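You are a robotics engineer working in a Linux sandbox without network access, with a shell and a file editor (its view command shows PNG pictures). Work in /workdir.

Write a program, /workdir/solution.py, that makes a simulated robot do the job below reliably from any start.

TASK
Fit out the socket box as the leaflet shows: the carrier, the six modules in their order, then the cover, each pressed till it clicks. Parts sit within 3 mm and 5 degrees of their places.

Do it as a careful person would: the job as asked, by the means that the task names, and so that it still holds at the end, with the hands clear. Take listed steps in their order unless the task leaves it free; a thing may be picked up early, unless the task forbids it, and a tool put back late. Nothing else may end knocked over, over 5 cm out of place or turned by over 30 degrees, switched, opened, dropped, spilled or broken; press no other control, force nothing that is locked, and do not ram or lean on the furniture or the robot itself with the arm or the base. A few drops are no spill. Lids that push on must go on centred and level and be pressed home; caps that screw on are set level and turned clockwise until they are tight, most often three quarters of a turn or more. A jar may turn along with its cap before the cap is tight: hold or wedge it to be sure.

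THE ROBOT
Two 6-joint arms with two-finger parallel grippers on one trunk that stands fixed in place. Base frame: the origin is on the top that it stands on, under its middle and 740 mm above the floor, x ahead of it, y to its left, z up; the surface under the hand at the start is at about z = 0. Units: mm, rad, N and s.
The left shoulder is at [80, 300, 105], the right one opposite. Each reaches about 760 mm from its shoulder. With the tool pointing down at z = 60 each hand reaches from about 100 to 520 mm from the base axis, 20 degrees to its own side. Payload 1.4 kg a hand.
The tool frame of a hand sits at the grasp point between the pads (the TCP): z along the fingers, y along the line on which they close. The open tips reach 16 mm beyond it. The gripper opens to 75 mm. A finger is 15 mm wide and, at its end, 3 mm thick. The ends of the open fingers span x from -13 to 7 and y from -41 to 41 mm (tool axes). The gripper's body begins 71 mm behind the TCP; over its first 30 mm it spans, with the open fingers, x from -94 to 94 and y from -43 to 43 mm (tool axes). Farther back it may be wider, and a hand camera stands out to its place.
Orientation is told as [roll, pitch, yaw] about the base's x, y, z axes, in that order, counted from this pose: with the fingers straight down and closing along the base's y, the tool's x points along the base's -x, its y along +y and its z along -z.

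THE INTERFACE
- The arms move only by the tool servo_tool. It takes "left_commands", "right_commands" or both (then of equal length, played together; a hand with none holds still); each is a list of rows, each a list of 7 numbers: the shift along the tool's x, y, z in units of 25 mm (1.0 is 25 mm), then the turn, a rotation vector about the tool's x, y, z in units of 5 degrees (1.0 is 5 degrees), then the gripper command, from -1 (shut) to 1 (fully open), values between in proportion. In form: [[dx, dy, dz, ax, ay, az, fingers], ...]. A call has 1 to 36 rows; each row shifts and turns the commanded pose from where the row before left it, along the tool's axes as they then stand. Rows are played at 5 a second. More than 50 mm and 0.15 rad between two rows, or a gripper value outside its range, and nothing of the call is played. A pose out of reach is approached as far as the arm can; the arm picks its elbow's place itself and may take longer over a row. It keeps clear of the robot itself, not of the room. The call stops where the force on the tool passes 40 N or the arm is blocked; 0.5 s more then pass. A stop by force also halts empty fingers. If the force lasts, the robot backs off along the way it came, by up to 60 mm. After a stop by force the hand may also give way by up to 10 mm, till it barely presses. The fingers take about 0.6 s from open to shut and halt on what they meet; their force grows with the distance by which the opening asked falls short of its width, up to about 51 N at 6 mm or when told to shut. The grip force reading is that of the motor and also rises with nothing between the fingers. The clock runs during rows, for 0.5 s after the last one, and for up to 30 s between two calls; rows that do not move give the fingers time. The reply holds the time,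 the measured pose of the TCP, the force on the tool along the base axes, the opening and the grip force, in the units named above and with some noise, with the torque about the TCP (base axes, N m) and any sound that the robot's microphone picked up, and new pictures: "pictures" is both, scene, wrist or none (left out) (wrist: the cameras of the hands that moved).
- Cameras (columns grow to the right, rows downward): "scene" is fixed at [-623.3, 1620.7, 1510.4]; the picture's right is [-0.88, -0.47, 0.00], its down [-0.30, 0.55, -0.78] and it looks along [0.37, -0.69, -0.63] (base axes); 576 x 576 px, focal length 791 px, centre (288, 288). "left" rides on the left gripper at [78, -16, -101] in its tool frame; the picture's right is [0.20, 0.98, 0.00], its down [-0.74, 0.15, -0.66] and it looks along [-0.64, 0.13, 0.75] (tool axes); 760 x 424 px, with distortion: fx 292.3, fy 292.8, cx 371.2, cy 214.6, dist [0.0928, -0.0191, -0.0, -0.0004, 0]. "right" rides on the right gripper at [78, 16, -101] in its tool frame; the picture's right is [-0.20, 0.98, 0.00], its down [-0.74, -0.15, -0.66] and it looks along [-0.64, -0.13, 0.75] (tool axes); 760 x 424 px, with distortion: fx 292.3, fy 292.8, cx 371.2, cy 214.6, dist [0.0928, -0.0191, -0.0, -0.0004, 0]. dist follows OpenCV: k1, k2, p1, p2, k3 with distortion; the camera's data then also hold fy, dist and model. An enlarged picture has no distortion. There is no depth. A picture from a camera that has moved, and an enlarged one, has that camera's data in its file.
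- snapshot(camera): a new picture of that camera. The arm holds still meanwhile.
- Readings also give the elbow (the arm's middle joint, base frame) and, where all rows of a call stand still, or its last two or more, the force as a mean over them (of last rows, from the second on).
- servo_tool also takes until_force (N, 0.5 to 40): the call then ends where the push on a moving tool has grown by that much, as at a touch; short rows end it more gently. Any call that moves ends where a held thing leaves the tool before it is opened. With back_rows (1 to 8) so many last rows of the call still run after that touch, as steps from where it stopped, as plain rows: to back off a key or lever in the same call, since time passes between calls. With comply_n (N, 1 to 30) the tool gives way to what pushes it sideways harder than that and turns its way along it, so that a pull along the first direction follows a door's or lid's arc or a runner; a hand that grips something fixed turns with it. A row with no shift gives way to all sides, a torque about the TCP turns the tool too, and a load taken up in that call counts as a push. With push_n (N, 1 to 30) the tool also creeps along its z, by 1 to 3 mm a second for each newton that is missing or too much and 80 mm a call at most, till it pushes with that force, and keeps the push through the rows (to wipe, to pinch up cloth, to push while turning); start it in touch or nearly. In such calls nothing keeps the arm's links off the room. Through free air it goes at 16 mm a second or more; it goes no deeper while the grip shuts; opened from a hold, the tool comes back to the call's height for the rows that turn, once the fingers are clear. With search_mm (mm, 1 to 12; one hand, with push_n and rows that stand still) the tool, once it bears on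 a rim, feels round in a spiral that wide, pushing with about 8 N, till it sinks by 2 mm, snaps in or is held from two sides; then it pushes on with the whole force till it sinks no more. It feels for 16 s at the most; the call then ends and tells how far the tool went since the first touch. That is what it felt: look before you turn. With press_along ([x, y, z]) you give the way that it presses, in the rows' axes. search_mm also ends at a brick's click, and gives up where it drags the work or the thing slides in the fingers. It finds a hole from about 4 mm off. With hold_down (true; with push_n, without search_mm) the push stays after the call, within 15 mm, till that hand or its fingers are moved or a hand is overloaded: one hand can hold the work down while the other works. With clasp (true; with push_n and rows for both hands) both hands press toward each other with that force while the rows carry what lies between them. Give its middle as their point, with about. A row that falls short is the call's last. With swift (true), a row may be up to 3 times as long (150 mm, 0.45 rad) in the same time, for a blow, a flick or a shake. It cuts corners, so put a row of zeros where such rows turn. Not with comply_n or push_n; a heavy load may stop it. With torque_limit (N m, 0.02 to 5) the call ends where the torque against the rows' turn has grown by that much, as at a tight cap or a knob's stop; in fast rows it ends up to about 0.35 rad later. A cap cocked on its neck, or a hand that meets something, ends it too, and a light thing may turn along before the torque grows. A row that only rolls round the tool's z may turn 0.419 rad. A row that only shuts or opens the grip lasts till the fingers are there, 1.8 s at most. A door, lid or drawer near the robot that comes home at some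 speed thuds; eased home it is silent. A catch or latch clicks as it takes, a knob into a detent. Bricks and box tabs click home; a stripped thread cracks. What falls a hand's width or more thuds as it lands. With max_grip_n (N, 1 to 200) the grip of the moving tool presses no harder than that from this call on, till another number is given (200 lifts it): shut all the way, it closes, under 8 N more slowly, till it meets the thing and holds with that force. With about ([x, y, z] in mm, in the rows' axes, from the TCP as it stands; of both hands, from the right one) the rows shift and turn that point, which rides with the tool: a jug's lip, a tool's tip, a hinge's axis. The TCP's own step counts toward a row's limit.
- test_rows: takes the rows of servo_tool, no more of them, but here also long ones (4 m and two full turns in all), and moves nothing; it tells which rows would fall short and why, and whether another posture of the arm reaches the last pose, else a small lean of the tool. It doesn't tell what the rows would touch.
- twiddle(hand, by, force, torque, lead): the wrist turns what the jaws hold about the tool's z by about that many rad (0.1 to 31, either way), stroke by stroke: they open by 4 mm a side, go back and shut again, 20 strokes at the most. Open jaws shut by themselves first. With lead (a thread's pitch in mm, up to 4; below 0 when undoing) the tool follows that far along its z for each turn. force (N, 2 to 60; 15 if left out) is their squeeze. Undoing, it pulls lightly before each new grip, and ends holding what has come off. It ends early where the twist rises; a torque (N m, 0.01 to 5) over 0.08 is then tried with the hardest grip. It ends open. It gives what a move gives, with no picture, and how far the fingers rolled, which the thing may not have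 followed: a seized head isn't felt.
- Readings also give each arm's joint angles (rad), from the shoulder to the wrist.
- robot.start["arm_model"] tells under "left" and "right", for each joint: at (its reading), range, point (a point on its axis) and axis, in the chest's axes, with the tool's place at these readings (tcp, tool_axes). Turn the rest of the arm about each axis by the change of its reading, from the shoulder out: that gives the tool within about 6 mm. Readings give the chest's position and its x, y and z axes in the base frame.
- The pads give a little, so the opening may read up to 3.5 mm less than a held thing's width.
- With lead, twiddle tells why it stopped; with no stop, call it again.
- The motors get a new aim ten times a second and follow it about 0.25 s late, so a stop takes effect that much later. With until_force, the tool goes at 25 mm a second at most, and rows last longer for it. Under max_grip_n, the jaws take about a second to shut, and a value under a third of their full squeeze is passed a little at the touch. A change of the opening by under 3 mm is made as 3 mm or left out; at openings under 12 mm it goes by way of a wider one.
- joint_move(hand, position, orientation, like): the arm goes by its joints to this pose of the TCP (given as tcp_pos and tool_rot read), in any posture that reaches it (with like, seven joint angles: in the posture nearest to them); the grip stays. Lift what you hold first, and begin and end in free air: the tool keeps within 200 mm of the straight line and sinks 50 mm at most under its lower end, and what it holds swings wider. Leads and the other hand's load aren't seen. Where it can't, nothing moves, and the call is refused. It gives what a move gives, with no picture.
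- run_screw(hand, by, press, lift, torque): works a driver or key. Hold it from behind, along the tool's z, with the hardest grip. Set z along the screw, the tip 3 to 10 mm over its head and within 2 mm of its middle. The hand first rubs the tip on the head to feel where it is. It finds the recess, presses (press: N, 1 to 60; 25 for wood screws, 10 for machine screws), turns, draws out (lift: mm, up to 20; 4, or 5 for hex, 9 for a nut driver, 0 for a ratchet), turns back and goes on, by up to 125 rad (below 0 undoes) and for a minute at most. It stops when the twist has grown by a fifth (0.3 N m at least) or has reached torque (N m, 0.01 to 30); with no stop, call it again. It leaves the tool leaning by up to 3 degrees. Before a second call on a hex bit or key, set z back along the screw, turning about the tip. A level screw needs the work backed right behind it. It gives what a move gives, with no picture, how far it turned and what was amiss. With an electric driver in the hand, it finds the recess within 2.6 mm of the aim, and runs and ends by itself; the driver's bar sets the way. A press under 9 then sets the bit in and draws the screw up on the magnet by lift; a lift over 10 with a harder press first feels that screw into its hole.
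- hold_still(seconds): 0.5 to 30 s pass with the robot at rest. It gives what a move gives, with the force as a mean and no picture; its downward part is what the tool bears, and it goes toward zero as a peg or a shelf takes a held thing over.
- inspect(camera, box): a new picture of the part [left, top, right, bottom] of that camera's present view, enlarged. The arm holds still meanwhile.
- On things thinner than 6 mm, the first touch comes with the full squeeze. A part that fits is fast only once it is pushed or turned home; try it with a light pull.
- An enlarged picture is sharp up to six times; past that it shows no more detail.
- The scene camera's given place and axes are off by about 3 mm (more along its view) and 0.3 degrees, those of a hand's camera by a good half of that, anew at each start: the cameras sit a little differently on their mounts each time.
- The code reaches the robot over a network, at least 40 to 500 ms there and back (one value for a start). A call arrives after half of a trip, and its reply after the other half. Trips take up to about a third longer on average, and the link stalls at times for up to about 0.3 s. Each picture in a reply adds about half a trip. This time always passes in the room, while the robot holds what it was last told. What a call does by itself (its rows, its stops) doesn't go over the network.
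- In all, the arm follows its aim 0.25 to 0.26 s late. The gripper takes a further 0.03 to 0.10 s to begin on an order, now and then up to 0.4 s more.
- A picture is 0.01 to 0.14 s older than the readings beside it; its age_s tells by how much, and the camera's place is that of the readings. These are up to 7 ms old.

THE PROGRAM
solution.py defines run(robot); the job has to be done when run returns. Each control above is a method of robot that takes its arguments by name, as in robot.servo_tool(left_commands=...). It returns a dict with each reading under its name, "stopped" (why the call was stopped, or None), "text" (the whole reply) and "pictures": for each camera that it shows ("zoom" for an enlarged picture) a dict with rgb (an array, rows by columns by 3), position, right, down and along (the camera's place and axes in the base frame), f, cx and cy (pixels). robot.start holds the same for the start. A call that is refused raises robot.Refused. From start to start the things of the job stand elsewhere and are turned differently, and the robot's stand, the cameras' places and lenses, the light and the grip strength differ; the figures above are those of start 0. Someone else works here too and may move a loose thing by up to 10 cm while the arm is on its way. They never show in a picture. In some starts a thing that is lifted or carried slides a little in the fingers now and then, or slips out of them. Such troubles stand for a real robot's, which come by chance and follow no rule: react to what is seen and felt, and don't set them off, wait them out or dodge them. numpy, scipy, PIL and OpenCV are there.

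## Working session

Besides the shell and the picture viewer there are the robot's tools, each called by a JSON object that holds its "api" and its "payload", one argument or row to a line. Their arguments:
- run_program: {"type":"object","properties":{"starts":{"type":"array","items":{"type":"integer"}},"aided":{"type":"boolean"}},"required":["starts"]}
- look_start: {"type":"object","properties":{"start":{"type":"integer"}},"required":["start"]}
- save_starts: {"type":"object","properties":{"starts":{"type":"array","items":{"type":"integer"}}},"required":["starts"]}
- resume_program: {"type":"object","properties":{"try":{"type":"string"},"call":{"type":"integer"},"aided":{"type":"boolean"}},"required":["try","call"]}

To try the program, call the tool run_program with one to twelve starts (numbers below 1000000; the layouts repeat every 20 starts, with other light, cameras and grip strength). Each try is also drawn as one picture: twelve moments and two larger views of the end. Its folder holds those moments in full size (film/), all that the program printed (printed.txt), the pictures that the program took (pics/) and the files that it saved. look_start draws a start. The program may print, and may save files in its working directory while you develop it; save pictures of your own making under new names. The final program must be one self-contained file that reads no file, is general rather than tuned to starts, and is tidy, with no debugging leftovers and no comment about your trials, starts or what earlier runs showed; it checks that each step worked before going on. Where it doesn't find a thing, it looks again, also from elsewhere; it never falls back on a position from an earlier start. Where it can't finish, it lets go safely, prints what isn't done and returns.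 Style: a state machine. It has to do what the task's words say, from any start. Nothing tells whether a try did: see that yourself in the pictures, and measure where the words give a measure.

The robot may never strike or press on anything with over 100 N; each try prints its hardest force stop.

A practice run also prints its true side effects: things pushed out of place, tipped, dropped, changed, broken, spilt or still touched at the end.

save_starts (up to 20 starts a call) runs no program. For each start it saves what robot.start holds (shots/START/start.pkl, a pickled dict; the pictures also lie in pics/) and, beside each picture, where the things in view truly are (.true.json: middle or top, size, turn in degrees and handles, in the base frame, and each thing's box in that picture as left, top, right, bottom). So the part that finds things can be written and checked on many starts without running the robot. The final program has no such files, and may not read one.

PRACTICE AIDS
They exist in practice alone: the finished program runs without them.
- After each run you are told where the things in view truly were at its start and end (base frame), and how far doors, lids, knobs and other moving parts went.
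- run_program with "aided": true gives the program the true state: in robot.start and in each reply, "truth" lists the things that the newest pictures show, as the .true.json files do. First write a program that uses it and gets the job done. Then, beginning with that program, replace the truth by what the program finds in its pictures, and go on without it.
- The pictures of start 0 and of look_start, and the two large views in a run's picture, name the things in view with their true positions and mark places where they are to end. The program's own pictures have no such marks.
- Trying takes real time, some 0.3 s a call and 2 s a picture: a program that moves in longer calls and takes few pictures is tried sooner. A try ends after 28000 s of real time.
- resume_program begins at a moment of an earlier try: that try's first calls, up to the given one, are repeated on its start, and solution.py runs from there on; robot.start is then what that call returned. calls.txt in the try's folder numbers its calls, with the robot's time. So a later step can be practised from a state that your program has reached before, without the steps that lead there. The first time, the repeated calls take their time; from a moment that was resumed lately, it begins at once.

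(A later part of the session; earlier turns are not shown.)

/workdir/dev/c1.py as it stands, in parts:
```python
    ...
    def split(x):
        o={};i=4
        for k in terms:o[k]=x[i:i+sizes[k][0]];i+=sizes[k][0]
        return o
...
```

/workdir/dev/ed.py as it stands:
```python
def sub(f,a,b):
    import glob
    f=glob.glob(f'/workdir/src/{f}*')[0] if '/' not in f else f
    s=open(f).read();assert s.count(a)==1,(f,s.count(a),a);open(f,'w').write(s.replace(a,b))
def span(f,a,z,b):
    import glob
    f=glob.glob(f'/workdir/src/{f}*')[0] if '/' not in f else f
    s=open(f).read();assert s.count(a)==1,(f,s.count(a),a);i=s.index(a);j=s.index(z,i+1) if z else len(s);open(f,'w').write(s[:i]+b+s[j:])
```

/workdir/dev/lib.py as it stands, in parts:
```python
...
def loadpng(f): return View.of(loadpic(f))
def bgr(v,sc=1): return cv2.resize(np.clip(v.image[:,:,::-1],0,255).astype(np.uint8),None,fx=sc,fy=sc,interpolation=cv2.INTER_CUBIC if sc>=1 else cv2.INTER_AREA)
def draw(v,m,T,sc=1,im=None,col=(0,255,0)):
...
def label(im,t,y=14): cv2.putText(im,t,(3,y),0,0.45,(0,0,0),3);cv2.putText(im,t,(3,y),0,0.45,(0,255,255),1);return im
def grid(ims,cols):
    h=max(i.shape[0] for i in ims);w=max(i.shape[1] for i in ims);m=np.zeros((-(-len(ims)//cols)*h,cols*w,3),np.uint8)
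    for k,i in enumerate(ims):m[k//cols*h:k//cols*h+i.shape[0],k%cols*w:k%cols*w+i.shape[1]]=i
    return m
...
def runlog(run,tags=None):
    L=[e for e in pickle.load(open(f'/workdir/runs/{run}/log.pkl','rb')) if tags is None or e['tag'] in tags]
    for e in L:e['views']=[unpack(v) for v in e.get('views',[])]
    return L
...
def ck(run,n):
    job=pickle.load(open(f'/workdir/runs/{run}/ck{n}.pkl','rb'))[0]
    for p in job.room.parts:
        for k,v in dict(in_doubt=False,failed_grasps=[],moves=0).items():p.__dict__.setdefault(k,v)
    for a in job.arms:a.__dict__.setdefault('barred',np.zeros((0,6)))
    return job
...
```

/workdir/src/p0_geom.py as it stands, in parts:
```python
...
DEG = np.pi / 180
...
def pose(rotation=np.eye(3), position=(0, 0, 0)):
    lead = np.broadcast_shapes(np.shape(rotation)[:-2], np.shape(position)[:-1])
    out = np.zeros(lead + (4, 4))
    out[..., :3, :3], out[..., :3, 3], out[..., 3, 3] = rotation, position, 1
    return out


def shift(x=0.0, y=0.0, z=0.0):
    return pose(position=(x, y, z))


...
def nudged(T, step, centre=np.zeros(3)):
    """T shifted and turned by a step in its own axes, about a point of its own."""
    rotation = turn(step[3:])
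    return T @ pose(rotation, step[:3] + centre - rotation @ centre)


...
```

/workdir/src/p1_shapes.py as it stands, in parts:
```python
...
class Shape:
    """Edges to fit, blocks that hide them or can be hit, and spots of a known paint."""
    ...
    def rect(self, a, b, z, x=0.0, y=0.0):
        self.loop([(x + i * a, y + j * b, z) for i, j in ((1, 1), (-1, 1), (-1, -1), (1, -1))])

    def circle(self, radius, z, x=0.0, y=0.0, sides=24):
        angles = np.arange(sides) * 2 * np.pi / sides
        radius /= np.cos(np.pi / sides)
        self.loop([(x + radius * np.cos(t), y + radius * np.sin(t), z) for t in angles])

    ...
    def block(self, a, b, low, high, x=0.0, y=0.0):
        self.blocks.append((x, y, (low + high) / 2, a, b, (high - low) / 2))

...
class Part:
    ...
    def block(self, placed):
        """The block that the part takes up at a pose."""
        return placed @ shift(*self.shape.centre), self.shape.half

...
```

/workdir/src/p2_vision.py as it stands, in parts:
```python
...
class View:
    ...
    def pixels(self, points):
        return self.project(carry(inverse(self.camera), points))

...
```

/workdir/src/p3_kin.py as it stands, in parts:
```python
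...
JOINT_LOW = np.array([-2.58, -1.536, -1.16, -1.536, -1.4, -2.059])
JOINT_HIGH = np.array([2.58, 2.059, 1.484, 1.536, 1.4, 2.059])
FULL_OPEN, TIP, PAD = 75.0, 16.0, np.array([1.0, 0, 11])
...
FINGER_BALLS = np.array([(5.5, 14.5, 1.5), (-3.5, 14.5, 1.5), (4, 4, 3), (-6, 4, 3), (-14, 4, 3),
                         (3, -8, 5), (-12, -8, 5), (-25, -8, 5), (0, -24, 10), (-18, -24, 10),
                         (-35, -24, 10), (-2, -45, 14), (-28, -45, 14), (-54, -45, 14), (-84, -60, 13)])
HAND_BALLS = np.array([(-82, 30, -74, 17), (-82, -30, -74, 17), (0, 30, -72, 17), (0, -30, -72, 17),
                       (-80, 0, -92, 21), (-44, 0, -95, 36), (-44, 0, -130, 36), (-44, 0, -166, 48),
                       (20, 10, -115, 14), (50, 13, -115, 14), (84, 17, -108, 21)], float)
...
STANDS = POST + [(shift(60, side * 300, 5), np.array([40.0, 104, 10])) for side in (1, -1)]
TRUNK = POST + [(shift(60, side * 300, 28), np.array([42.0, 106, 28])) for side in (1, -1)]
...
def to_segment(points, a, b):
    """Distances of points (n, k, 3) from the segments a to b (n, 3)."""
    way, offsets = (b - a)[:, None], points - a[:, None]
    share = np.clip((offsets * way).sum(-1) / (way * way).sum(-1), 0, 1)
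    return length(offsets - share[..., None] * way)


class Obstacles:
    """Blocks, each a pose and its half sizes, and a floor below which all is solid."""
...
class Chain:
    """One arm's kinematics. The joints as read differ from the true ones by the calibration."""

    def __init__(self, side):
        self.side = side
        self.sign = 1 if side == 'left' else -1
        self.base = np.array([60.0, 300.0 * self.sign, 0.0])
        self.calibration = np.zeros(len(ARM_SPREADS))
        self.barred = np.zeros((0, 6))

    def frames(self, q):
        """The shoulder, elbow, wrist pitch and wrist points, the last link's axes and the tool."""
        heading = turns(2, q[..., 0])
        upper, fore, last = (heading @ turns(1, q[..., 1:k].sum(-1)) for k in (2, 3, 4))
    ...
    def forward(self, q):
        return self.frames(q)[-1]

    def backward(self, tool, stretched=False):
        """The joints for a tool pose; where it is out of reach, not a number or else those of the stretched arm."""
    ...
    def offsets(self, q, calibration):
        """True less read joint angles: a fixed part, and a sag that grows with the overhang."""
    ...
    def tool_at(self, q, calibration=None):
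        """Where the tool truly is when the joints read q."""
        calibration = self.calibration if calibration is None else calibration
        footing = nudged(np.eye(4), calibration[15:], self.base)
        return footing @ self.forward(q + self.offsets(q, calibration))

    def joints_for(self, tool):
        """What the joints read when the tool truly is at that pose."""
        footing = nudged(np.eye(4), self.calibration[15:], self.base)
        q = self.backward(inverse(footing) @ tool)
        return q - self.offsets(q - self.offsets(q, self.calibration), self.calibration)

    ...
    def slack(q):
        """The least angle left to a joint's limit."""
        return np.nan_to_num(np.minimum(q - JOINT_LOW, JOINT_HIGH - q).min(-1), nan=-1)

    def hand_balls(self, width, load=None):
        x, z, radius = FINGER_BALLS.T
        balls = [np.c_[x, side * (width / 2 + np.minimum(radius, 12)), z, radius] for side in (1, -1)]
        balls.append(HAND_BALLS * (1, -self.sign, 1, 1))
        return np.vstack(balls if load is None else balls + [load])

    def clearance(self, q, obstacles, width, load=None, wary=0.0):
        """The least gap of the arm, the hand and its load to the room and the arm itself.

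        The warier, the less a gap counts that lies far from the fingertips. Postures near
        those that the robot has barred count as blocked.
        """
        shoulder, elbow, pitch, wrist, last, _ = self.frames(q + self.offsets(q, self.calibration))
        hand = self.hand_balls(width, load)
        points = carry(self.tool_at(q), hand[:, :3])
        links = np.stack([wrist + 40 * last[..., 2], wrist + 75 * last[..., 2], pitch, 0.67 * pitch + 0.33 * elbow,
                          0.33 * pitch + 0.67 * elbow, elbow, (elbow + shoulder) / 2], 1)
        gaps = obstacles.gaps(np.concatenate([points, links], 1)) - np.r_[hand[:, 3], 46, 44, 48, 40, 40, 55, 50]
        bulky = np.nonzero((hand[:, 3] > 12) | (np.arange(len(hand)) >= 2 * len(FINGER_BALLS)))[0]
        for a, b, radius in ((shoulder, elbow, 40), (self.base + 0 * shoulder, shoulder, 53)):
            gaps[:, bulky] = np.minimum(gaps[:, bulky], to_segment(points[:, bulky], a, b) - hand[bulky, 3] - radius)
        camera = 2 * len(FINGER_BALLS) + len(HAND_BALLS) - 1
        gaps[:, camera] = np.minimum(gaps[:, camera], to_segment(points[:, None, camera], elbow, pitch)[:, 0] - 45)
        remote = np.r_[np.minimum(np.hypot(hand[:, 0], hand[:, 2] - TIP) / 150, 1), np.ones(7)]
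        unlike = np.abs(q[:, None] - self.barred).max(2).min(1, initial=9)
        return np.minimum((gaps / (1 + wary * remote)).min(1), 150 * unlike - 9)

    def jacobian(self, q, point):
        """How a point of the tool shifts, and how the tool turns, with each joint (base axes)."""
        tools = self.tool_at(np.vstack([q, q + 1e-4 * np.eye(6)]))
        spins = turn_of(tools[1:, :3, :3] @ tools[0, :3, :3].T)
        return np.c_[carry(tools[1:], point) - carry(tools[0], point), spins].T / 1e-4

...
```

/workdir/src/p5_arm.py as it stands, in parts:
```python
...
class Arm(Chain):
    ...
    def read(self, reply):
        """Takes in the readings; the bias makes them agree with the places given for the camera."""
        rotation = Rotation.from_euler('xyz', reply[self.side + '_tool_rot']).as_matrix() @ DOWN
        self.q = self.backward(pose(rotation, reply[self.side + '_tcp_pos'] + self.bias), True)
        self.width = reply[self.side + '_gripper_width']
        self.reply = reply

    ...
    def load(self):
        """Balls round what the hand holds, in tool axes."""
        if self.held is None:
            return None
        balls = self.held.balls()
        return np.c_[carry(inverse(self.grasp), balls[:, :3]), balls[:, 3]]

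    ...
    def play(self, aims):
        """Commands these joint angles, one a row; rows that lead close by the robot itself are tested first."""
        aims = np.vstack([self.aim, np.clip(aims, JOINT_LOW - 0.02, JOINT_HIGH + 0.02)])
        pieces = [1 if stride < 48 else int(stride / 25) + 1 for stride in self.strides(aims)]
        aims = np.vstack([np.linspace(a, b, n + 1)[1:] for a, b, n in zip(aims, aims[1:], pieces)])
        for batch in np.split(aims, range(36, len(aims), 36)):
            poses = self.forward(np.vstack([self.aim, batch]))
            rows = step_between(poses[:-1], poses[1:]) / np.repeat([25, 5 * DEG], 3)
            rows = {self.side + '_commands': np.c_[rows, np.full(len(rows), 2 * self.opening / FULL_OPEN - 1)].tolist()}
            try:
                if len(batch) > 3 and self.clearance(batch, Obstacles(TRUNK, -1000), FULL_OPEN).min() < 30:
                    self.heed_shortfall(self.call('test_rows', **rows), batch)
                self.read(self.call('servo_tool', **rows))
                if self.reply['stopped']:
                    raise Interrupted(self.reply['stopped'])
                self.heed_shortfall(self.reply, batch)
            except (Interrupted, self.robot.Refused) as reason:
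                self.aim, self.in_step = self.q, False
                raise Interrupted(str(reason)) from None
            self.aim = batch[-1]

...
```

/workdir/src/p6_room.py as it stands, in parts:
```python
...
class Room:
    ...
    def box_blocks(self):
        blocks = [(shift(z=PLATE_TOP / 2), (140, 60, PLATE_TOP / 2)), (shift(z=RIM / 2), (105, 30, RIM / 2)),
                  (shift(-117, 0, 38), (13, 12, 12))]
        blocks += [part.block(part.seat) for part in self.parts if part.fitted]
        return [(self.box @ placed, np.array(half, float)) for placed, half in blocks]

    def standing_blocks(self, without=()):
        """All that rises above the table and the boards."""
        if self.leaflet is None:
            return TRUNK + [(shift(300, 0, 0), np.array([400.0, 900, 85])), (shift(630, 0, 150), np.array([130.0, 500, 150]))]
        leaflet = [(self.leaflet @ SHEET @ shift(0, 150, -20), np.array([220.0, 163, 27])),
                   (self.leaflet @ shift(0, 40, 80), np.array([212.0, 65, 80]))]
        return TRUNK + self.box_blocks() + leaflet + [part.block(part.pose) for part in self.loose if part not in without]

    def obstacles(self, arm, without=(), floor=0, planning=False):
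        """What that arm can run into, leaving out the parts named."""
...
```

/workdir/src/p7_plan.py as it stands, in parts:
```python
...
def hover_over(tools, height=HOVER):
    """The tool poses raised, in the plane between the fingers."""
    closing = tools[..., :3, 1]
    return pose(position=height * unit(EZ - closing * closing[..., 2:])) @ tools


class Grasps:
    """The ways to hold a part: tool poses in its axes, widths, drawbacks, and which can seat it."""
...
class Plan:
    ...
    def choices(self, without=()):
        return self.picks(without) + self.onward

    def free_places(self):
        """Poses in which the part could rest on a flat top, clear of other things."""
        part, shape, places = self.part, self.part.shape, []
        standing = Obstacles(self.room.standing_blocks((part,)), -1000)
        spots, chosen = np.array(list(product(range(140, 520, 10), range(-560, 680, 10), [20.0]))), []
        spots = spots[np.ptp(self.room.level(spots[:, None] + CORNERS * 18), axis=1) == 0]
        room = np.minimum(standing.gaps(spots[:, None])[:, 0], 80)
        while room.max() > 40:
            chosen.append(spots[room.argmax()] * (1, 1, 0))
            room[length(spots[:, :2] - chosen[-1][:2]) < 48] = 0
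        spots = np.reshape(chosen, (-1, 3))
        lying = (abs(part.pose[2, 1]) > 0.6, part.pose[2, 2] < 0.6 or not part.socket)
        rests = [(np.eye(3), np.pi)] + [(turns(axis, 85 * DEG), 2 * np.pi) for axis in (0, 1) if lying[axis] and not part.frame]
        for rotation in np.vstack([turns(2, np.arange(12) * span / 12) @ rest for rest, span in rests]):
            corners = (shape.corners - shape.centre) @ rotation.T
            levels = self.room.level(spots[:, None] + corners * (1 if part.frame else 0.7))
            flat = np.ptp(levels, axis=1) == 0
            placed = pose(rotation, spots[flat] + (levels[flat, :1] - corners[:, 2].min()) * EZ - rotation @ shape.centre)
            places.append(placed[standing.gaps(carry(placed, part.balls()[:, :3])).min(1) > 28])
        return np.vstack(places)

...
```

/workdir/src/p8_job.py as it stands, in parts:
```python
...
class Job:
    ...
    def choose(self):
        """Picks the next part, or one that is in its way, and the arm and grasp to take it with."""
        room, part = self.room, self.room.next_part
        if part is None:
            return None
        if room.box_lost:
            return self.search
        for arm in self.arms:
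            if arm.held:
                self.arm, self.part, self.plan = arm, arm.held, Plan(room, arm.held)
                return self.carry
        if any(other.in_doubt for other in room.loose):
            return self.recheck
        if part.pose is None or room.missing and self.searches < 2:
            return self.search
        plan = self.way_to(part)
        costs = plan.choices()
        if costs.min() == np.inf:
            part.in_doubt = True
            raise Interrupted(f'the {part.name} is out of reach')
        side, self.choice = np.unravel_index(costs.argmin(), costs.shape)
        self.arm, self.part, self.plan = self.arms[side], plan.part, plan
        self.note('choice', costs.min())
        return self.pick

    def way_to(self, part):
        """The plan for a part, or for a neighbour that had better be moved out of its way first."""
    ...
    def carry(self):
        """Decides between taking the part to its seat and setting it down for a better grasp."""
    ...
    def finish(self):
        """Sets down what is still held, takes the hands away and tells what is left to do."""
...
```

```bash
cd /workdir; cat > dev/t_reach.py <<'E'
exec(open('/workdir/dev/lib.py').read())
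run,n=sys.argv[1].split(':')
job=ck(run,int(n));room=job.room;part=room.next_part
g=Grasps(part);tools=part.pose@g.poses
print(part.pose,len(part.failed_grasps),job.arms[0].barred)
rows=[(yaw,lean,along) for yaw,lean,along in product((0,180),range(-30,31,10),(0,-25,25,-50,50,-80,80))]
for arm in job.arms[:1]:
    lo,hi=arm.joints_for(tools),arm.joints_for(hover_over(tools))
    ob=room.obstacles(arm,(part,),planning=True)
    for k,r in enumerate(rows):
        s=min(arm.slack(lo[k]),arm.slack(hi[k]))
        if s>-0.05:
            c=[arm.clearance(q[None],ob,63,wary=0)[0] for q in(lo[k],hi[k])]
            c2=[arm.clearance(q[None],Obstacles(TRUNK,-1000),63,wary=0)[0] for q in(lo[k],hi[k])]
            c3=[arm.clearance(q[None],Obstacles([],-1000),63,wary=0)[0] for q in(lo[k],hi[k])]
            if min(c)>-12:print(r,'slack %.2f %.2f'%(arm.slack(lo[k]),arm.slack(hi[k])),np.round(c,1),np.round(c2,1),np.round(c3,1),lo[k])
E
python3 dev/t_reach.py 033_start69:195;python3 dev/t_reach.py 033_start69:143; cat dev/t_body.py
```

```text
[[  0.02  -0.98  -0.17 162.76]
 [  1.     0.02  -0.01 299.  ]
 [  0.02  -0.17   0.98   6.12]
 [  0.     0.     0.     1.  ]] 1 [[ 0.91 -0.23  0.56  1.55 -0.25 -0.52]]
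(0, -20, 80) slack 0.36 0.37 [-11.7  -9.8] [-11.7  -9.8] [-11.7  -9.8] [ 0.59 -0.79  1.12  0.97  0.15 -0.86]
(0, -10, 80) slack 0.42 0.36 [-2.8 -2.6] [-2.8 -2.6] [-2.8 -2.6] [ 0.79 -0.63  1.07  0.96 -0.04 -0.68]
(0, 0, 80) slack 0.49 0.33 [0.5 5.6] [0.5 5.6] [8.5 5.6] [ 0.93 -0.45  1.    0.99 -0.18 -0.53]
(0, 10, 80) slack 0.49 0.28 [ 0.4 14.2] [ 0.4 14.2] [20.6 14.2] [ 1.02 -0.25  0.91  1.04 -0.28 -0.42]
(0, 20, 50) slack 0.43 0.21 [-4.3 -4.4] [-4.3 -4.4] [ 5.7 -4.4] [ 1.   -0.17  0.92  1.1  -0.37 -0.39]
(0, 20, 80) slack 0.42 0.21 [-0.9 15.8] [-0.9 15.8] [27.5 22.7] [ 1.08 -0.06  0.82  1.11 -0.35 -0.31]
(0, 30, 50) slack 0.37 0.15 [-3.7  3.4] [-3.7  3.4] [14.   3.4] [ 1.05  0.03  0.84  1.17 -0.43 -0.28]
(0, 30, 80) slack 0.34 0.13 [-2.4 13.9] [-2.4 13.9] [27.1 25.2] [ 1.12  0.14  0.73  1.2  -0.4  -0.22]
(180, -20, 80) slack 0.35 0.36 [-10.2  -9.5] [-10.2  -9.5] [-10.2  -9.5] [-0.61 -0.78  1.13  0.98 -0.24  1.08]
(180, -10, 80) slack 0.41 0.35 [-9.7 -2.4] [-9.7 -2.4] [-9.7 -2.4] [-0.81 -0.62  1.08  0.97 -0.05  0.89]
(180, 10, 80) slack 0.49 0.27 [-8.5  0. ] [-8.5  0. ] [-8.5  0. ] [-1.04 -0.23  0.93  1.04  0.19  0.62]
(180, 20, 50) slack 0.43 0.20 [-8.6 -5.6] [-8.6 -5.6] [-8.6 -5.6] [-1.02 -0.15  0.94  1.1   0.27  0.6 ]
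(180, 20, 80) slack 0.42 0.21 [-6.  -0.5] [-6.  -0.5] [-3.2 -0.5] [-1.1  -0.03  0.84  1.11  0.25  0.52]
(180, 30, 50) slack 0.37 0.15 [-10.5  -9.7] [-10.5  -9.7] [-10.5  -9.7] [-1.07  0.06  0.86  1.16  0.33  0.48]
(180, 30, 80) slack 0.34 0.14 [-6.   0.3] [-6.   0.3] [1.2 0.3] [-1.14  0.16  0.75  1.19  0.3   0.42]
[[  0.02  -0.99  -0.17 162.55]
 [  1.     0.02  -0.03 302.21]
 [  0.04  -0.17   0.99   7.89]
 [  0.     0.     0.     1.  ]] 1 [[ 0.91 -0.23  0.56  1.55 -0.25 -0.52]]
(0, -20, 80) slack 0.37 0.37 [-10.9  -7.3] [-10.9  -7.3] [-10.9  -7.3] [ 0.58 -0.79  1.11  0.98  0.17 -0.86]
(0, -10, 80) slack 0.43 0.36 [-1.8 -0.2] [-1.8 -0.2] [-1.8 -0.2] [ 0.79 -0.64  1.06  0.97 -0.03 -0.68]
(0, 0, 80) slack 0.50 0.33 [2.8 8. ] [2.8 8. ] [9.5 8. ] [ 0.92 -0.45  0.98  1.   -0.17 -0.54]
(0, 10, 50) slack 0.47 0.24 [ -2.6 -10. ] [ -2.6 -10. ] [ -2.6 -10. ] [ 0.92 -0.38  0.98  1.07 -0.27 -0.52]
(0, 10, 80) slack 0.48 0.27 [ 2.8 16.6] [ 2.8 16.6] [21.7 16.6] [ 1.02 -0.26  0.9   1.05 -0.27 -0.42]
(0, 20, 50) slack 0.42 0.20 [-3.3 -2.1] [-3.3 -2.1] [ 6.7 -2.1] [ 1.   -0.18  0.91  1.12 -0.36 -0.4 ]
(0, 20, 80) slack 0.41 0.20 [ 2.2 17.5] [ 2.2 17.5] [28.8 25.1] [ 1.08 -0.07  0.81  1.13 -0.34 -0.32]
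(0, 30, 50) slack 0.36 0.14 [-3.1  5.5] [-3.1  5.5] [15.1  5.5] [ 1.05  0.02  0.83  1.18 -0.42 -0.29]
(0, 30, 80) slack 0.33 0.13 [ 0.8 16.8] [ 0.8 16.8] [28.3 27. ] [ 1.12  0.12  0.72  1.21 -0.39 -0.23]
(180, -20, 80) slack 0.36 0.34 [-11.4 -11. ] [-11.4 -11. ] [-11.4 -11. ] [-0.6  -0.77  1.12  0.99 -0.23  1.09]
(180, -10, 80) slack 0.41 0.34 [-8.3 -4. ] [-8.3 -4. ] [-8.3 -4. ] [-0.81 -0.61  1.07  0.99 -0.04  0.9 ]
(180, 0, 80) slack 0.48 0.31 [-11.2   3.6] [-11.2   3.6] [-11.2   3.6] [-0.94 -0.42  1.01  1.    0.09  0.75]
(180, 10, 80) slack 0.48 0.26 [-7.2  0.4] [-7.2  0.4] [-7.2  0.4] [-1.04 -0.22  0.92  1.05  0.19  0.62]
(180, 20, 50) slack 0.42 0.19 [-8.2 -5.8] [-8.2 -5.8] [-8.2 -5.8] [-1.02 -0.14  0.93  1.11  0.28  0.6 ]
(180, 20, 80) slack 0.42 0.20 [-5.6 -0.6] [-5.6 -0.6] [-3.3 -0.6] [-1.09 -0.03  0.84  1.12  0.26  0.52]
(180, 30, 50) slack 0.37 0.14 [-10.6  -9.7] [-10.6  -9.7] [-10.6  -9.7] [-1.07  0.07  0.86  1.17  0.34  0.49]
(180, 30, 80) slack 0.33 0.13 [-7.2 -0.3] [-7.2 -0.3] [ 0.7 -0.3] [-1.13  0.17  0.75  1.2   0.31  0.42]
exec(open('/workdir/dev/lib.py').read())
import collections
B=[e for s in(58,61) for e in pickle.load(open(f'/workdir/runs/031_start{s}/bound.pkl','rb'))]
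print(collections.Counter((e[0],e[4][:34] if e[3] else 'free') for e in B))
def flip(side,q):return q if side=='right' else q*np.array([-1,1,1,1,-1,-1])
hit=np.array([flip(e[0],e[1]+(e[2]-e[1])*(e[3]-.3)/36) for e in B if e[3]>0 and 'body' in e[4]])
free=np.array([flip(e[0],e[2]) for e in B if e[3]==0])
arm=Chain('right')
own=Obstacles(Room.STANDS,-1000)
if __name__=='__main__':
    print(len(hit),len(free))
    ch=arm.clearance(hit,own,56);cf=arm.clearance(free,own,56)
    print(np.percentile(ch,[0,5,25,50,75,95,100]),np.percentile(cf,[0,5,25,50]))
    sh,el,pi,wr,last,tool=arm.frames(hit);cam=carry(tool,np.array([84,17,-108.]))
    def seg(p,a,b):return to_segment(p[:,None],a,b)[:,0]
    base=arm.base+0*sh;pa,pb=0*sh,0*sh+(0,0,110)
    D=np.c_[seg(cam,sh,el),seg(cam,base,sh),seg(cam,el,pi),seg(cam,pa,pb),seg(wr,sh,el),seg(wr,base,sh),seg(wr,pa,pb)]
    print('cam-upper cam-base cam-fore cam-pole wr-upper wr-base wr-pole')
    for k in np.argsort(-ch)[:300:8]:print(ch[k].round(),D[k].round(),hit[k],cam[k].round(),tool[k,:3,3].round())
```

```bash
cd /workdir; cat > dev/t_foot.py <<'E'
exec(open('/workdir/dev/lib.py').read())
run='033_start69'
job=ck(run,143);arm=job.arms[0]
print(arm.q,arm.reply['left_joint angles'],arm.bias,arm.reply['left_elbow'],arm.frames(arm.q)[1])
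L=[e for e in runlog(run,('study',)) if e['part']=='carrier'][:3]
ims=[]
s=Shape();s.block(40,104,0,8);s.rect(40,104,8);s.rect(40,104,0);s.finish(4)
for e in L:
    for v in e['views']:
        im=draw(v,s,shift(60,300,0));draw(v,s,shift(60-21,297,4),im=im,col=(0,0,255));ims.append(im)
cv2.imwrite('pics/a.png',grid(ims[:4],2))
E
python3 dev/t_foot.py
```

```text
[ 0.1  -0.29  0.58  1.37  0.26  0.88] [-0.103, -0.297, 0.0, 2.154, 1.375, 1.827, -0.878] [ 0.7  -0.5   0.19] [2.7, 294.1, 358.0] [  3.96 294.29 357.72]
```

View /workdir/pics/a.png

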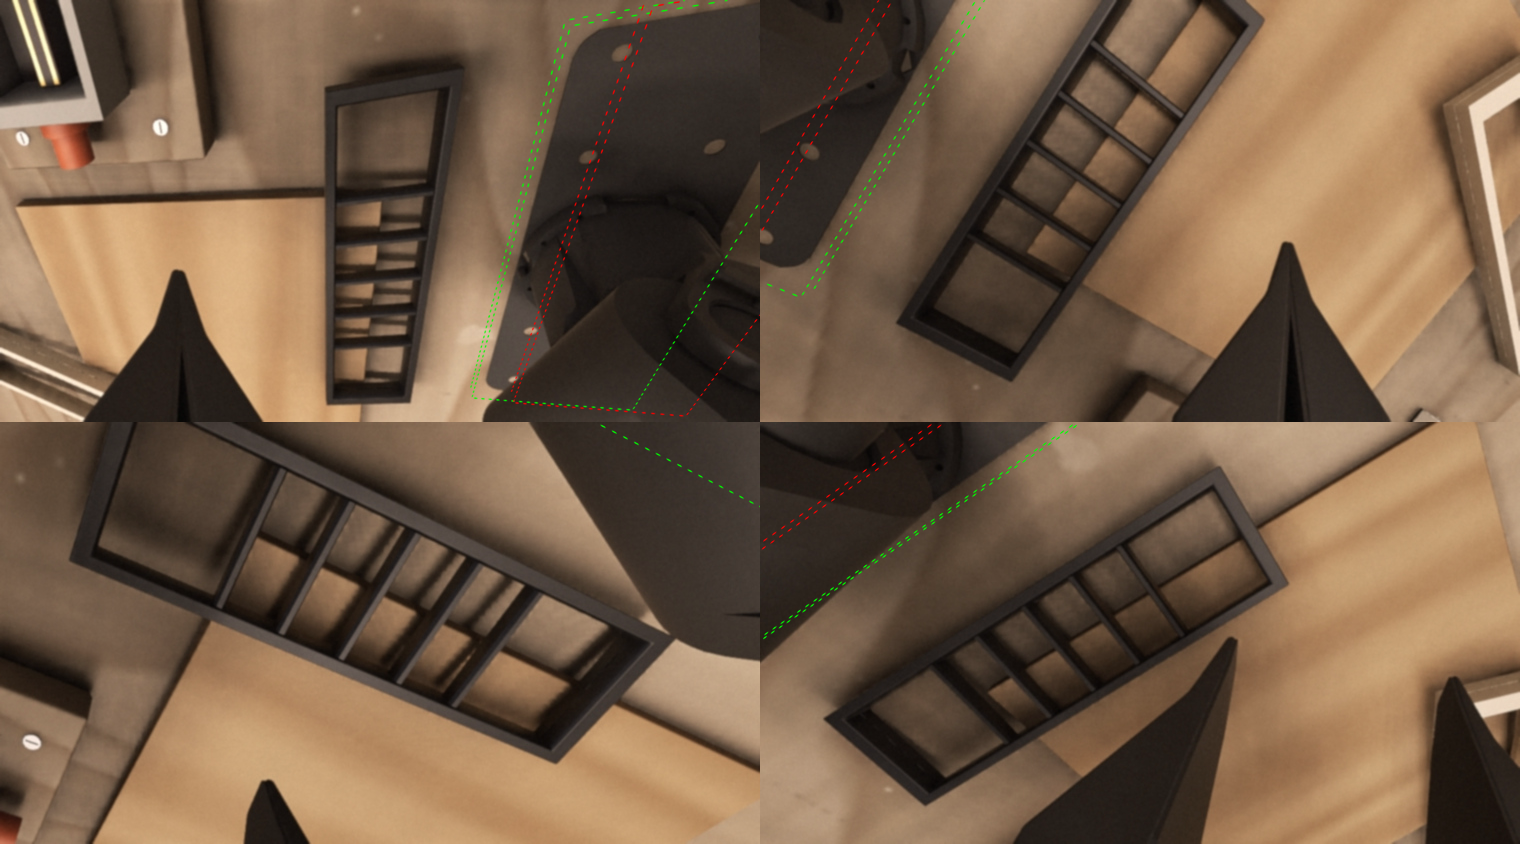

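```bash
cd /workdir; cat > dev/t_body5.py <<'E'
exec(open('/workdir/dev/lib.py').read())
def firstck(run):return min(int(os.path.basename(f)[2:-4]) for f in glob.glob(f'/workdir/runs/{run}/ck*.pkl'))
o=Obstacles(TRUNK,-1000)
for s in(58,61):
    B=pickle.load(open(f'/workdir/runs/031_start{s}/bound.pkl','rb'))
    job=ck(f'033_start{s}',firstck(f'033_start{s}'))
    for arm in job.arms:
        hit=np.array([e[1]+(e[2]-e[1])*(e[3]-.3)/36 for e in B if e[3]>0 and 'body' in e[4] and e[0]==arm.side])
        if not len(hit):continue
        nom=Chain(arm.side);arm.barred=np.zeros((0,6))
        qt=nom.backward(arm.tool_at(hit),True)
        print(s,arm.side,len(hit),arm.calibration[3:6]/DEG,arm.calibration[15:18])
        for name,c in(('read',nom.clearance(hit,o,56)),('true',nom.clearance(qt,o,56)),('now ',arm.clearance(hit,o,56))):
            print('   ',name,np.nanpercentile(c,[5,25,50,75,95]).round(1),'sd %.1f'%np.nanstd(c))
E
python3 dev/t_body5.py
```

```text
58 left 192 [ 1.5  -2.17  3.43] [ 8.86  3.2  -2.31]
    read [-38.9 -14.8  -8.5  -3.2   4.2] sd 12.7
    true [-31.8 -16.5  -8.4  -1.3   4.4] sd 11.7
    now  [-37.3 -16.2  -8.   -1.3   5.2] sd 13.1
58 right 204 [ 0.89 -0.84  0.9 ] [ 6.1  -1.13 -2.88]
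    read [-36.2 -15.6  -8.2  -2.3   5.1] sd 12.0
    true [-35.1 -16.   -9.1  -2.5   4.2] sd 11.9
    now  [-37.5 -15.9  -8.8  -2.5   4.3] sd 12.5
61 left 188 [ 0.06 -1.36  3.11] [ 1.7   1.38 -3.91]
    read [-38.6 -17.6  -9.7  -4.4   3.8] sd 13.5
    true [-37.6 -18.6 -10.3  -2.9   5.4] sd 13.3
    now  [-36.1 -18.6 -10.3  -2.9   5.4] sd 13.0
61 right 210 [ 0.9  -0.98  1.1 ] [ 3.23  0.14 -1.03]
    read [-37.7 -14.3  -8.5  -3.2   5.4] sd 12.0
    true [-36.  -14.2  -8.4  -2.3   5.6] sd 11.6
    now  [-36.6 -13.9  -8.5  -2.2   5.6] sd 12.1
```

```bash
cd /workdir; cat > dev/t_foot2.py <<'E'
exec(open('/workdir/dev/lib.py').read())
def firstck(run):return min(int(os.path.basename(f)[2:-4]) for f in glob.glob(f'/workdir/runs/{run}/ck*.pkl'))
R=[]
for d in sorted(glob.glob('/workdir/runs/0[23][83]_*')):
    r=os.path.basename(d)
    try:job=ck(r,firstck(r))
    except Exception as e:continue
    R.append((job.arms[0].calibration[15],r,job))
R.sort(key=lambda e:e[0]);print([(round(a),b) for a,b,_ in R])
ims=[]
for x,r,job in (R[0],R[len(R)//2],R[-1]):
    v=loadpng(f'/workdir/runs/{r}/pics/000_scene.png');arm=job.arms[0];im=bgr(v,4)
    q=arm.home;nom=Chain('left')
    A=[carry(nudged(np.eye(4),arm.calibration[15:],arm.base),p) for p in (arm.base,*arm.frames(q+arm.offsets(q,arm.calibration))[:4])]
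    B=[arm.base,*nom.frames(nom.backward(arm.tool_at(q)))[:4]]
    for P,c in((A,(0,0,255)),(B,(0,255,0))):
        px=((v.pixels(np.array(P))+.5)*4).astype(np.int32);cv2.polylines(im,[px],False,c,1,cv2.LINE_AA)
        for p in px:cv2.circle(im,tuple(p),4,c,-1)
    c=((v.pixels(np.array([200,300,170.]))+.5)*4).astype(int);ims.append(label(im[c[1]-430:c[1]+430,c[0]-320:c[0]+320].copy(),f'{r} {x:.0f}'))
cv2.imwrite('pics/a.png',grid(ims,3))
E
python3 dev/t_foot2.py
```

```text
[(-21, '033_start69'), (-21, '028_start49'), (-16, '023_start22'), (-15, '028_start62'), (-8, '023_start23'), (-8, '028_start65'), (-6, '028_start63'), (-4, '033_start57'), (-4, '028_start57'), (-1, '033_start76'), (-1, '033_start73'), (1, '028_start64'), (1, '033_start72'), (2, '023_start21'), (2, '033_start61'), (2, '028_start61'), (3, '028_start60'), (4, '023_start20'), (4, '028_start66'), (6, '028_start68'), (6, '033_start75'), (6, '028_start67'), (9, '028_start58'), (9, '033_start58'), (9, '033_start78'), (10, '033_start74'), (11, '033_start70'), (13, '033_start71')]
```

View /workdir/pics/a.png

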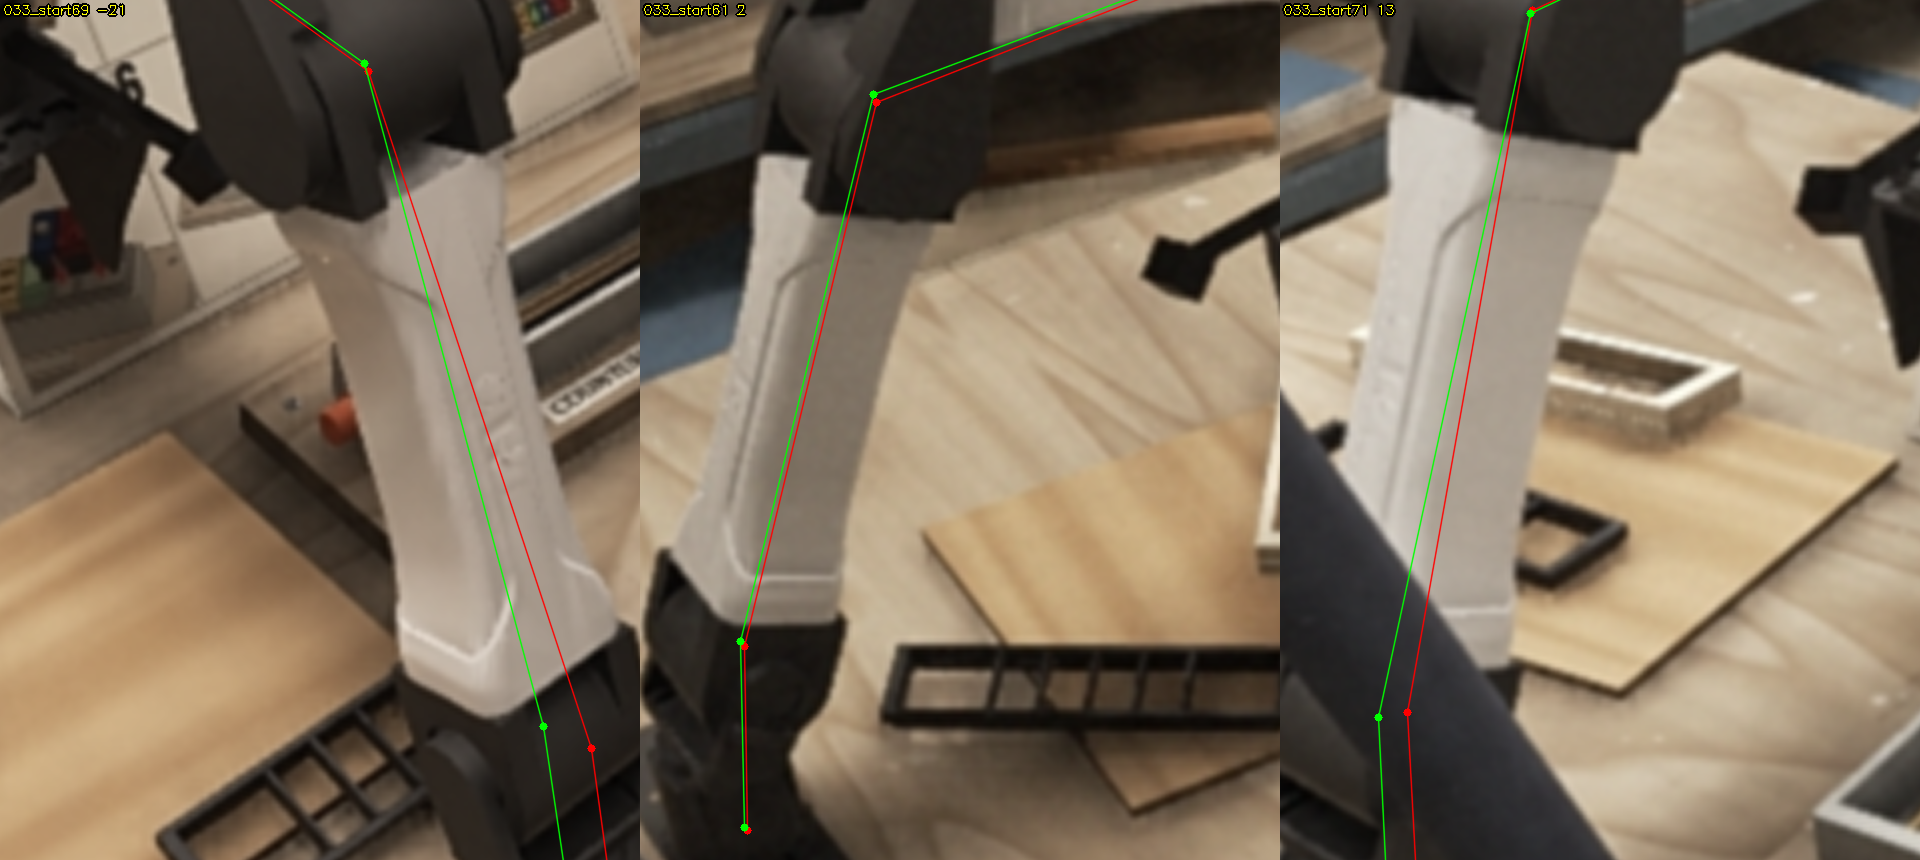

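```bash
cd /workdir; python3 - <<'E'
exec(open('/workdir/dev/ed.py').read())
sub('p3',"""        shoulder, elbow, pitch, wrist, last, _ = self.frames(q + self.offsets(q, self.calibration))
        hand = self.hand_balls(width, load)
        points = carry(self.tool_at(q), hand[:, :3])
""","""        tool, hand = self.tool_at(q), self.hand_balls(width, load)
        shoulder, elbow, pitch, wrist, last, _ = self.frames(self.backward(tool, True))
        points = carry(tool, hand[:, :3])
""")
E
python3 dev/t_reach.py 033_start69:195; FR=1 python3 dev/t_reach2.py 033_start69:135 033_start69:143 033_start69:195 033_start69:257 028_start49; python3 - <<'E'
exec(open('/workdir/dev/lib.py').read())
c=Chain('left');rng=np.random.default_rng(0);q=rng.uniform(JOINT_LOW,JOINT_HIGH,(20000,6));T=c.forward(q);ok=(T[:,2,3]>0)&(T[:,2,2]<0.3)
d=np.abs(c.backward(T,True)-q).max(1);print(ok.mean(),(d[ok]>1e-3).mean());print(q[ok&(d>1e-3)][:12])
E
```

```text
[[  0.02  -0.98  -0.17 162.76]
 [  1.     0.02  -0.01 299.  ]
 [  0.02  -0.17   0.98   6.12]
 [  0.     0.     0.     1.  ]] 1 [[ 0.91 -0.23  0.56  1.55 -0.25 -0.52]]
(0, -20, 80) slack 0.36 0.37 [-11.9 -10.8] [-11.9 -10.8] [-11.9 -10.8] [ 0.59 -0.79  1.12  0.97  0.15 -0.86]
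(0, -10, 80) slack 0.42 0.36 [-2.8 -3.2] [-2.8 -3.2] [-2.8 -3.2] [ 0.79 -0.63  1.07  0.96 -0.04 -0.68]
(0, 0, 80) slack 0.49 0.33 [0.5 5.4] [0.5 5.4] [8.6 5.4] [ 0.93 -0.45  1.    0.99 -0.18 -0.53]
(0, 10, 80) slack 0.49 0.28 [ 0.4 14.1] [ 0.4 14.1] [20.7 14.1] [ 1.02 -0.25  0.91  1.04 -0.28 -0.42]
(0, 20, 50) slack 0.43 0.21 [-4.3 -4.3] [-4.3 -4.3] [ 5.8 -4.3] [ 1.   -0.17  0.92  1.1  -0.37 -0.39]
(0, 20, 80) slack 0.42 0.21 [-0.9 15.8] [-0.9 15.8] [30.3 22.7] [ 1.08 -0.06  0.82  1.11 -0.35 -0.31]
(0, 30, 50) slack 0.37 0.15 [-3.7  3.5] [-3.7  3.5] [14.1  3.5] [ 1.05  0.03  0.84  1.17 -0.43 -0.28]
(0, 30, 80) slack 0.34 0.13 [-2.4 13.9] [-2.4 13.9] [31.  29.8] [ 1.12  0.14  0.73  1.2  -0.4  -0.22]
(180, -20, 80) slack 0.35 0.36 [-10.6 -10.8] [-10.6 -10.8] [-10.6 -10.8] [-0.61 -0.78  1.13  0.98 -0.24  1.08]
(180, -10, 80) slack 0.41 0.35 [-6.7 -3. ] [-6.7 -3. ] [-6.7 -3. ] [-0.81 -0.62  1.08  0.97 -0.05  0.89]
(180, 0, 80) slack 0.47 0.32 [-10.4   3. ] [-10.4   3. ] [-10.4   3. ] [-0.95 -0.43  1.01  0.99  0.09  0.74]
(180, 10, 50) slack 0.47 0.24 [ -7. -12.] [ -7. -12.] [ -2.6 -12. ] [-0.94 -0.36  1.01  1.06  0.19  0.72]
(180, 10, 80) slack 0.49 0.27 [-6.9  1.3] [-6.9  1.3] [-6.9  1.3] [-1.04 -0.23  0.93  1.04  0.19  0.62]
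(180, 20, 50) slack 0.43 0.20 [-7.8 -4.2] [-7.8 -4.2] [-6.5 -4.2] [-1.02 -0.15  0.94  1.1   0.27  0.6 ]
(180, 20, 80) slack 0.42 0.21 [-6.   1.6] [-6.   1.6] [-1.   1.6] [-1.1  -0.03  0.84  1.11  0.25  0.52]
(180, 30, 50) slack 0.37 0.15 [-7.7 -6.9] [-7.7 -6.9] [-7.7 -6.9] [-1.07  0.06  0.86  1.16  0.33  0.48]
(180, 30, 80) slack 0.34 0.14 [-6.   3.1] [-6.   3.1] [3.8 3.1] [-1.14  0.16  0.75  1.19  0.3   0.42]
033_start69:135 19L(81,0) 1L(1,10)
033_start69:143 16L(81,0) 1L(1,10)
033_start69:195 infL(-5,30) 1L(1,10)
033_start69:257 19L(81,0) 1L(1,10)
028_start49 14L(83,10) 1L(1,10)
0.4196 0.16205910390848427
[[ 0.71 -0.57 -1.05 -1.49  0.88  1.7 ]
 [-0.85 -1.    0.03  0.91 -0.75 -1.84]
 [ 0.1  -0.   -1.05 -0.94  1.25 -1.39]
 [-2.09 -1.52 -0.31  1.51 -0.66  1.36]
 [-0.61 -0.66 -0.38 -0.25  1.29 -0.17]
 [ 2.32 -1.43 -0.99 -1.45  0.46 -1.15]
 [-0.31  2.04  1.11  0.37 -0.86  0.77]
 [ 0.26 -0.91 -0.14 -0.64  1.31  0.6 ]
 [ 0.51 -1.43 -0.26 -1.54 -0.05  0.44]
 [-2.32 -0.58 -0.98 -1.41  0.15 -1.3 ]
 [ 0.52 -1.   -0.19  1.1  -0.09 -0.67]
 [ 0.57 -1.24  0.52  1.05 -0.6   0.09]]
```

```bash
cd /workdir; python3 - <<'E'
exec(open('/workdir/dev/ed.py').read())
span('p3',"""    def clearance(self, q, obstacles""","""    def jacobian(self""",'''    def clearance(self, q, obstacles, width, load=None, wary=0.0):
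        """The least gap of the arm, the hand and its load to the room and the robot itself.

        The warier, the less a gap counts that lies far from the fingertips. Postures near
        those that the robot has barred count as blocked.
        """
        shoulder, elbow, pitch, wrist, last, tool = self.frames(q + self.offsets(q, self.calibration))
        footing, hand = nudged(np.eye(4), self.calibration[15:], self.base), self.hand_balls(width, load)
        links = np.stack([wrist + 40 * last[..., 2], wrist + 75 * last[..., 2], pitch, 0.67 * pitch + 0.33 * elbow,
                          0.33 * pitch + 0.67 * elbow, elbow, (elbow + shoulder) / 2], 1)
        points = carry(footing, np.concatenate([carry(tool, hand[:, :3]), links], 1))
        elbow, pitch, radii = carry(footing, elbow), carry(footing, pitch), np.r_[hand[:, 3], 46, 44, 48, 40, 40, 55, 50]
        own = Obstacles(TRUNK, -1000).gaps(points)
        bulky = np.nonzero((hand[:, 3] > 12) | (np.arange(len(hand)) >= 2 * len(FINGER_BALLS)))[0]
        camera = [2 * len(FINGER_BALLS) + len(HAND_BALLS) - 1]
        for balls, a, b, radius in ((bulky, shoulder, elbow, 40), (bulky, self.base + 0 * shoulder, shoulder, 53), (camera, elbow, pitch, 24)):
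            own[:, balls] = np.minimum(own[:, balls], to_segment(points[:, balls], a, b) - radius)
        gaps = np.minimum(obstacles.gaps(points), own + self.daring) - radii
        remote = np.r_[np.minimum(np.hypot(hand[:, 0], hand[:, 2] - TIP) / 150, 1), np.ones(7)]
        unlike = np.abs(q[:, None] - self.barred).max(2).min(1, initial=9)
        return np.minimum((gaps / (1 + wary * remote)).min(1), 150 * unlike - 9)

''')
sub('p3',"""        self.barred = np.zeros((0, 6))
""","""        self.barred, self.daring = np.zeros((0, 6)), 0.0
""")
sub('p3','''    """One arm's kinematics. The joints as read differ from the true ones by the calibration."""
''','''    """One arm's kinematics. The joints as read differ from the true ones by the calibration.

    Daring is how much of its usual margin to the robot's own body the arm may give up.
    """
''')
sub('p5',"self.clearance(batch, Obstacles(TRUNK, -1000), FULL_OPEN).min() < 30:","self.clearance(batch, Obstacles([], -1000), FULL_OPEN).min() < 30 + self.daring:")
sub('p6',"return TRUNK + [(shift(300, 0, 0)","return STANDS + [(shift(300, 0, 0)")
sub('p6',"return TRUNK + self.box_blocks()","return STANDS + self.box_blocks()")
sub('p7',"standing = Obstacles(self.room.standing_blocks((part,)), -1000)","standing = Obstacles(TRUNK + self.room.standing_blocks((part,)), -1000)")
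sub('p8',"""        plan = self.way_to(part)
        costs = plan.choices()
        if costs.min() == np.inf:
""","""        for daring in 0.0, 9.0:
            for arm in self.arms:
                arm.daring = daring
            plan = self.way_to(part)
            costs = plan.choices()
            if costs.min() < 25:
                break
        if costs.min() == np.inf:
""")
sub('/workdir/dev/lib.py',"a.__dict__.setdefault('barred',np.zeros((0,6)))","a.__dict__.setdefault('barred',np.zeros((0,6)));a.daring=float(os.environ.get('DARE',0))")
E
sed -n '/def clearance/,/def jacobian/p' src/p3*.py | head -5; grep -c "def jacobian" src/p3*.py
FR=1 python3 dev/t_reach2.py 033_start69:135 033_start69:195 028_start49;DARE=9 FR=1 python3 dev/t_reach2.py 033_start69:135 033_start69:195 028_start49; cat dev/ed.py
```

```text
    def clearance(self, q, obstacles, width, load=None, wary=0.0):
        """The least gap of the arm, the hand and its load to the room and the robot itself.

        The warier, the less a gap counts that lies far from the fingertips. Postures near
        those that the robot has barred count as blocked.
1
033_start69:135 19L(81,0) 1L(1,10)
033_start69:195 infL(-5,30) 1L(1,10)
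028_start49 14L(83,10) 1L(1,10)
033_start69:135 8L(55,20) 1L(1,10)
033_start69:195 8L(55,20) 1L(1,10)
028_start49 6L(55,20) 1L(1,10)
def sub(f,a,b):
    import glob
    f=glob.glob(f'/workdir/src/{f}*')[0] if '/' not in f else f
    s=open(f).read();assert s.count(a)==1,(f,s.count(a),a);open(f,'w').write(s.replace(a,b))
def span(f,a,z,b):
    import glob
    f=glob.glob(f'/workdir/src/{f}*')[0] if '/' not in f else f
    s=open(f).read();assert s.count(a)==1,(f,s.count(a),a);i=s.index(a);j=s.index(z,i+1) if z else len(s);open(f,'w').write(s[:i]+b+s[j:])
```

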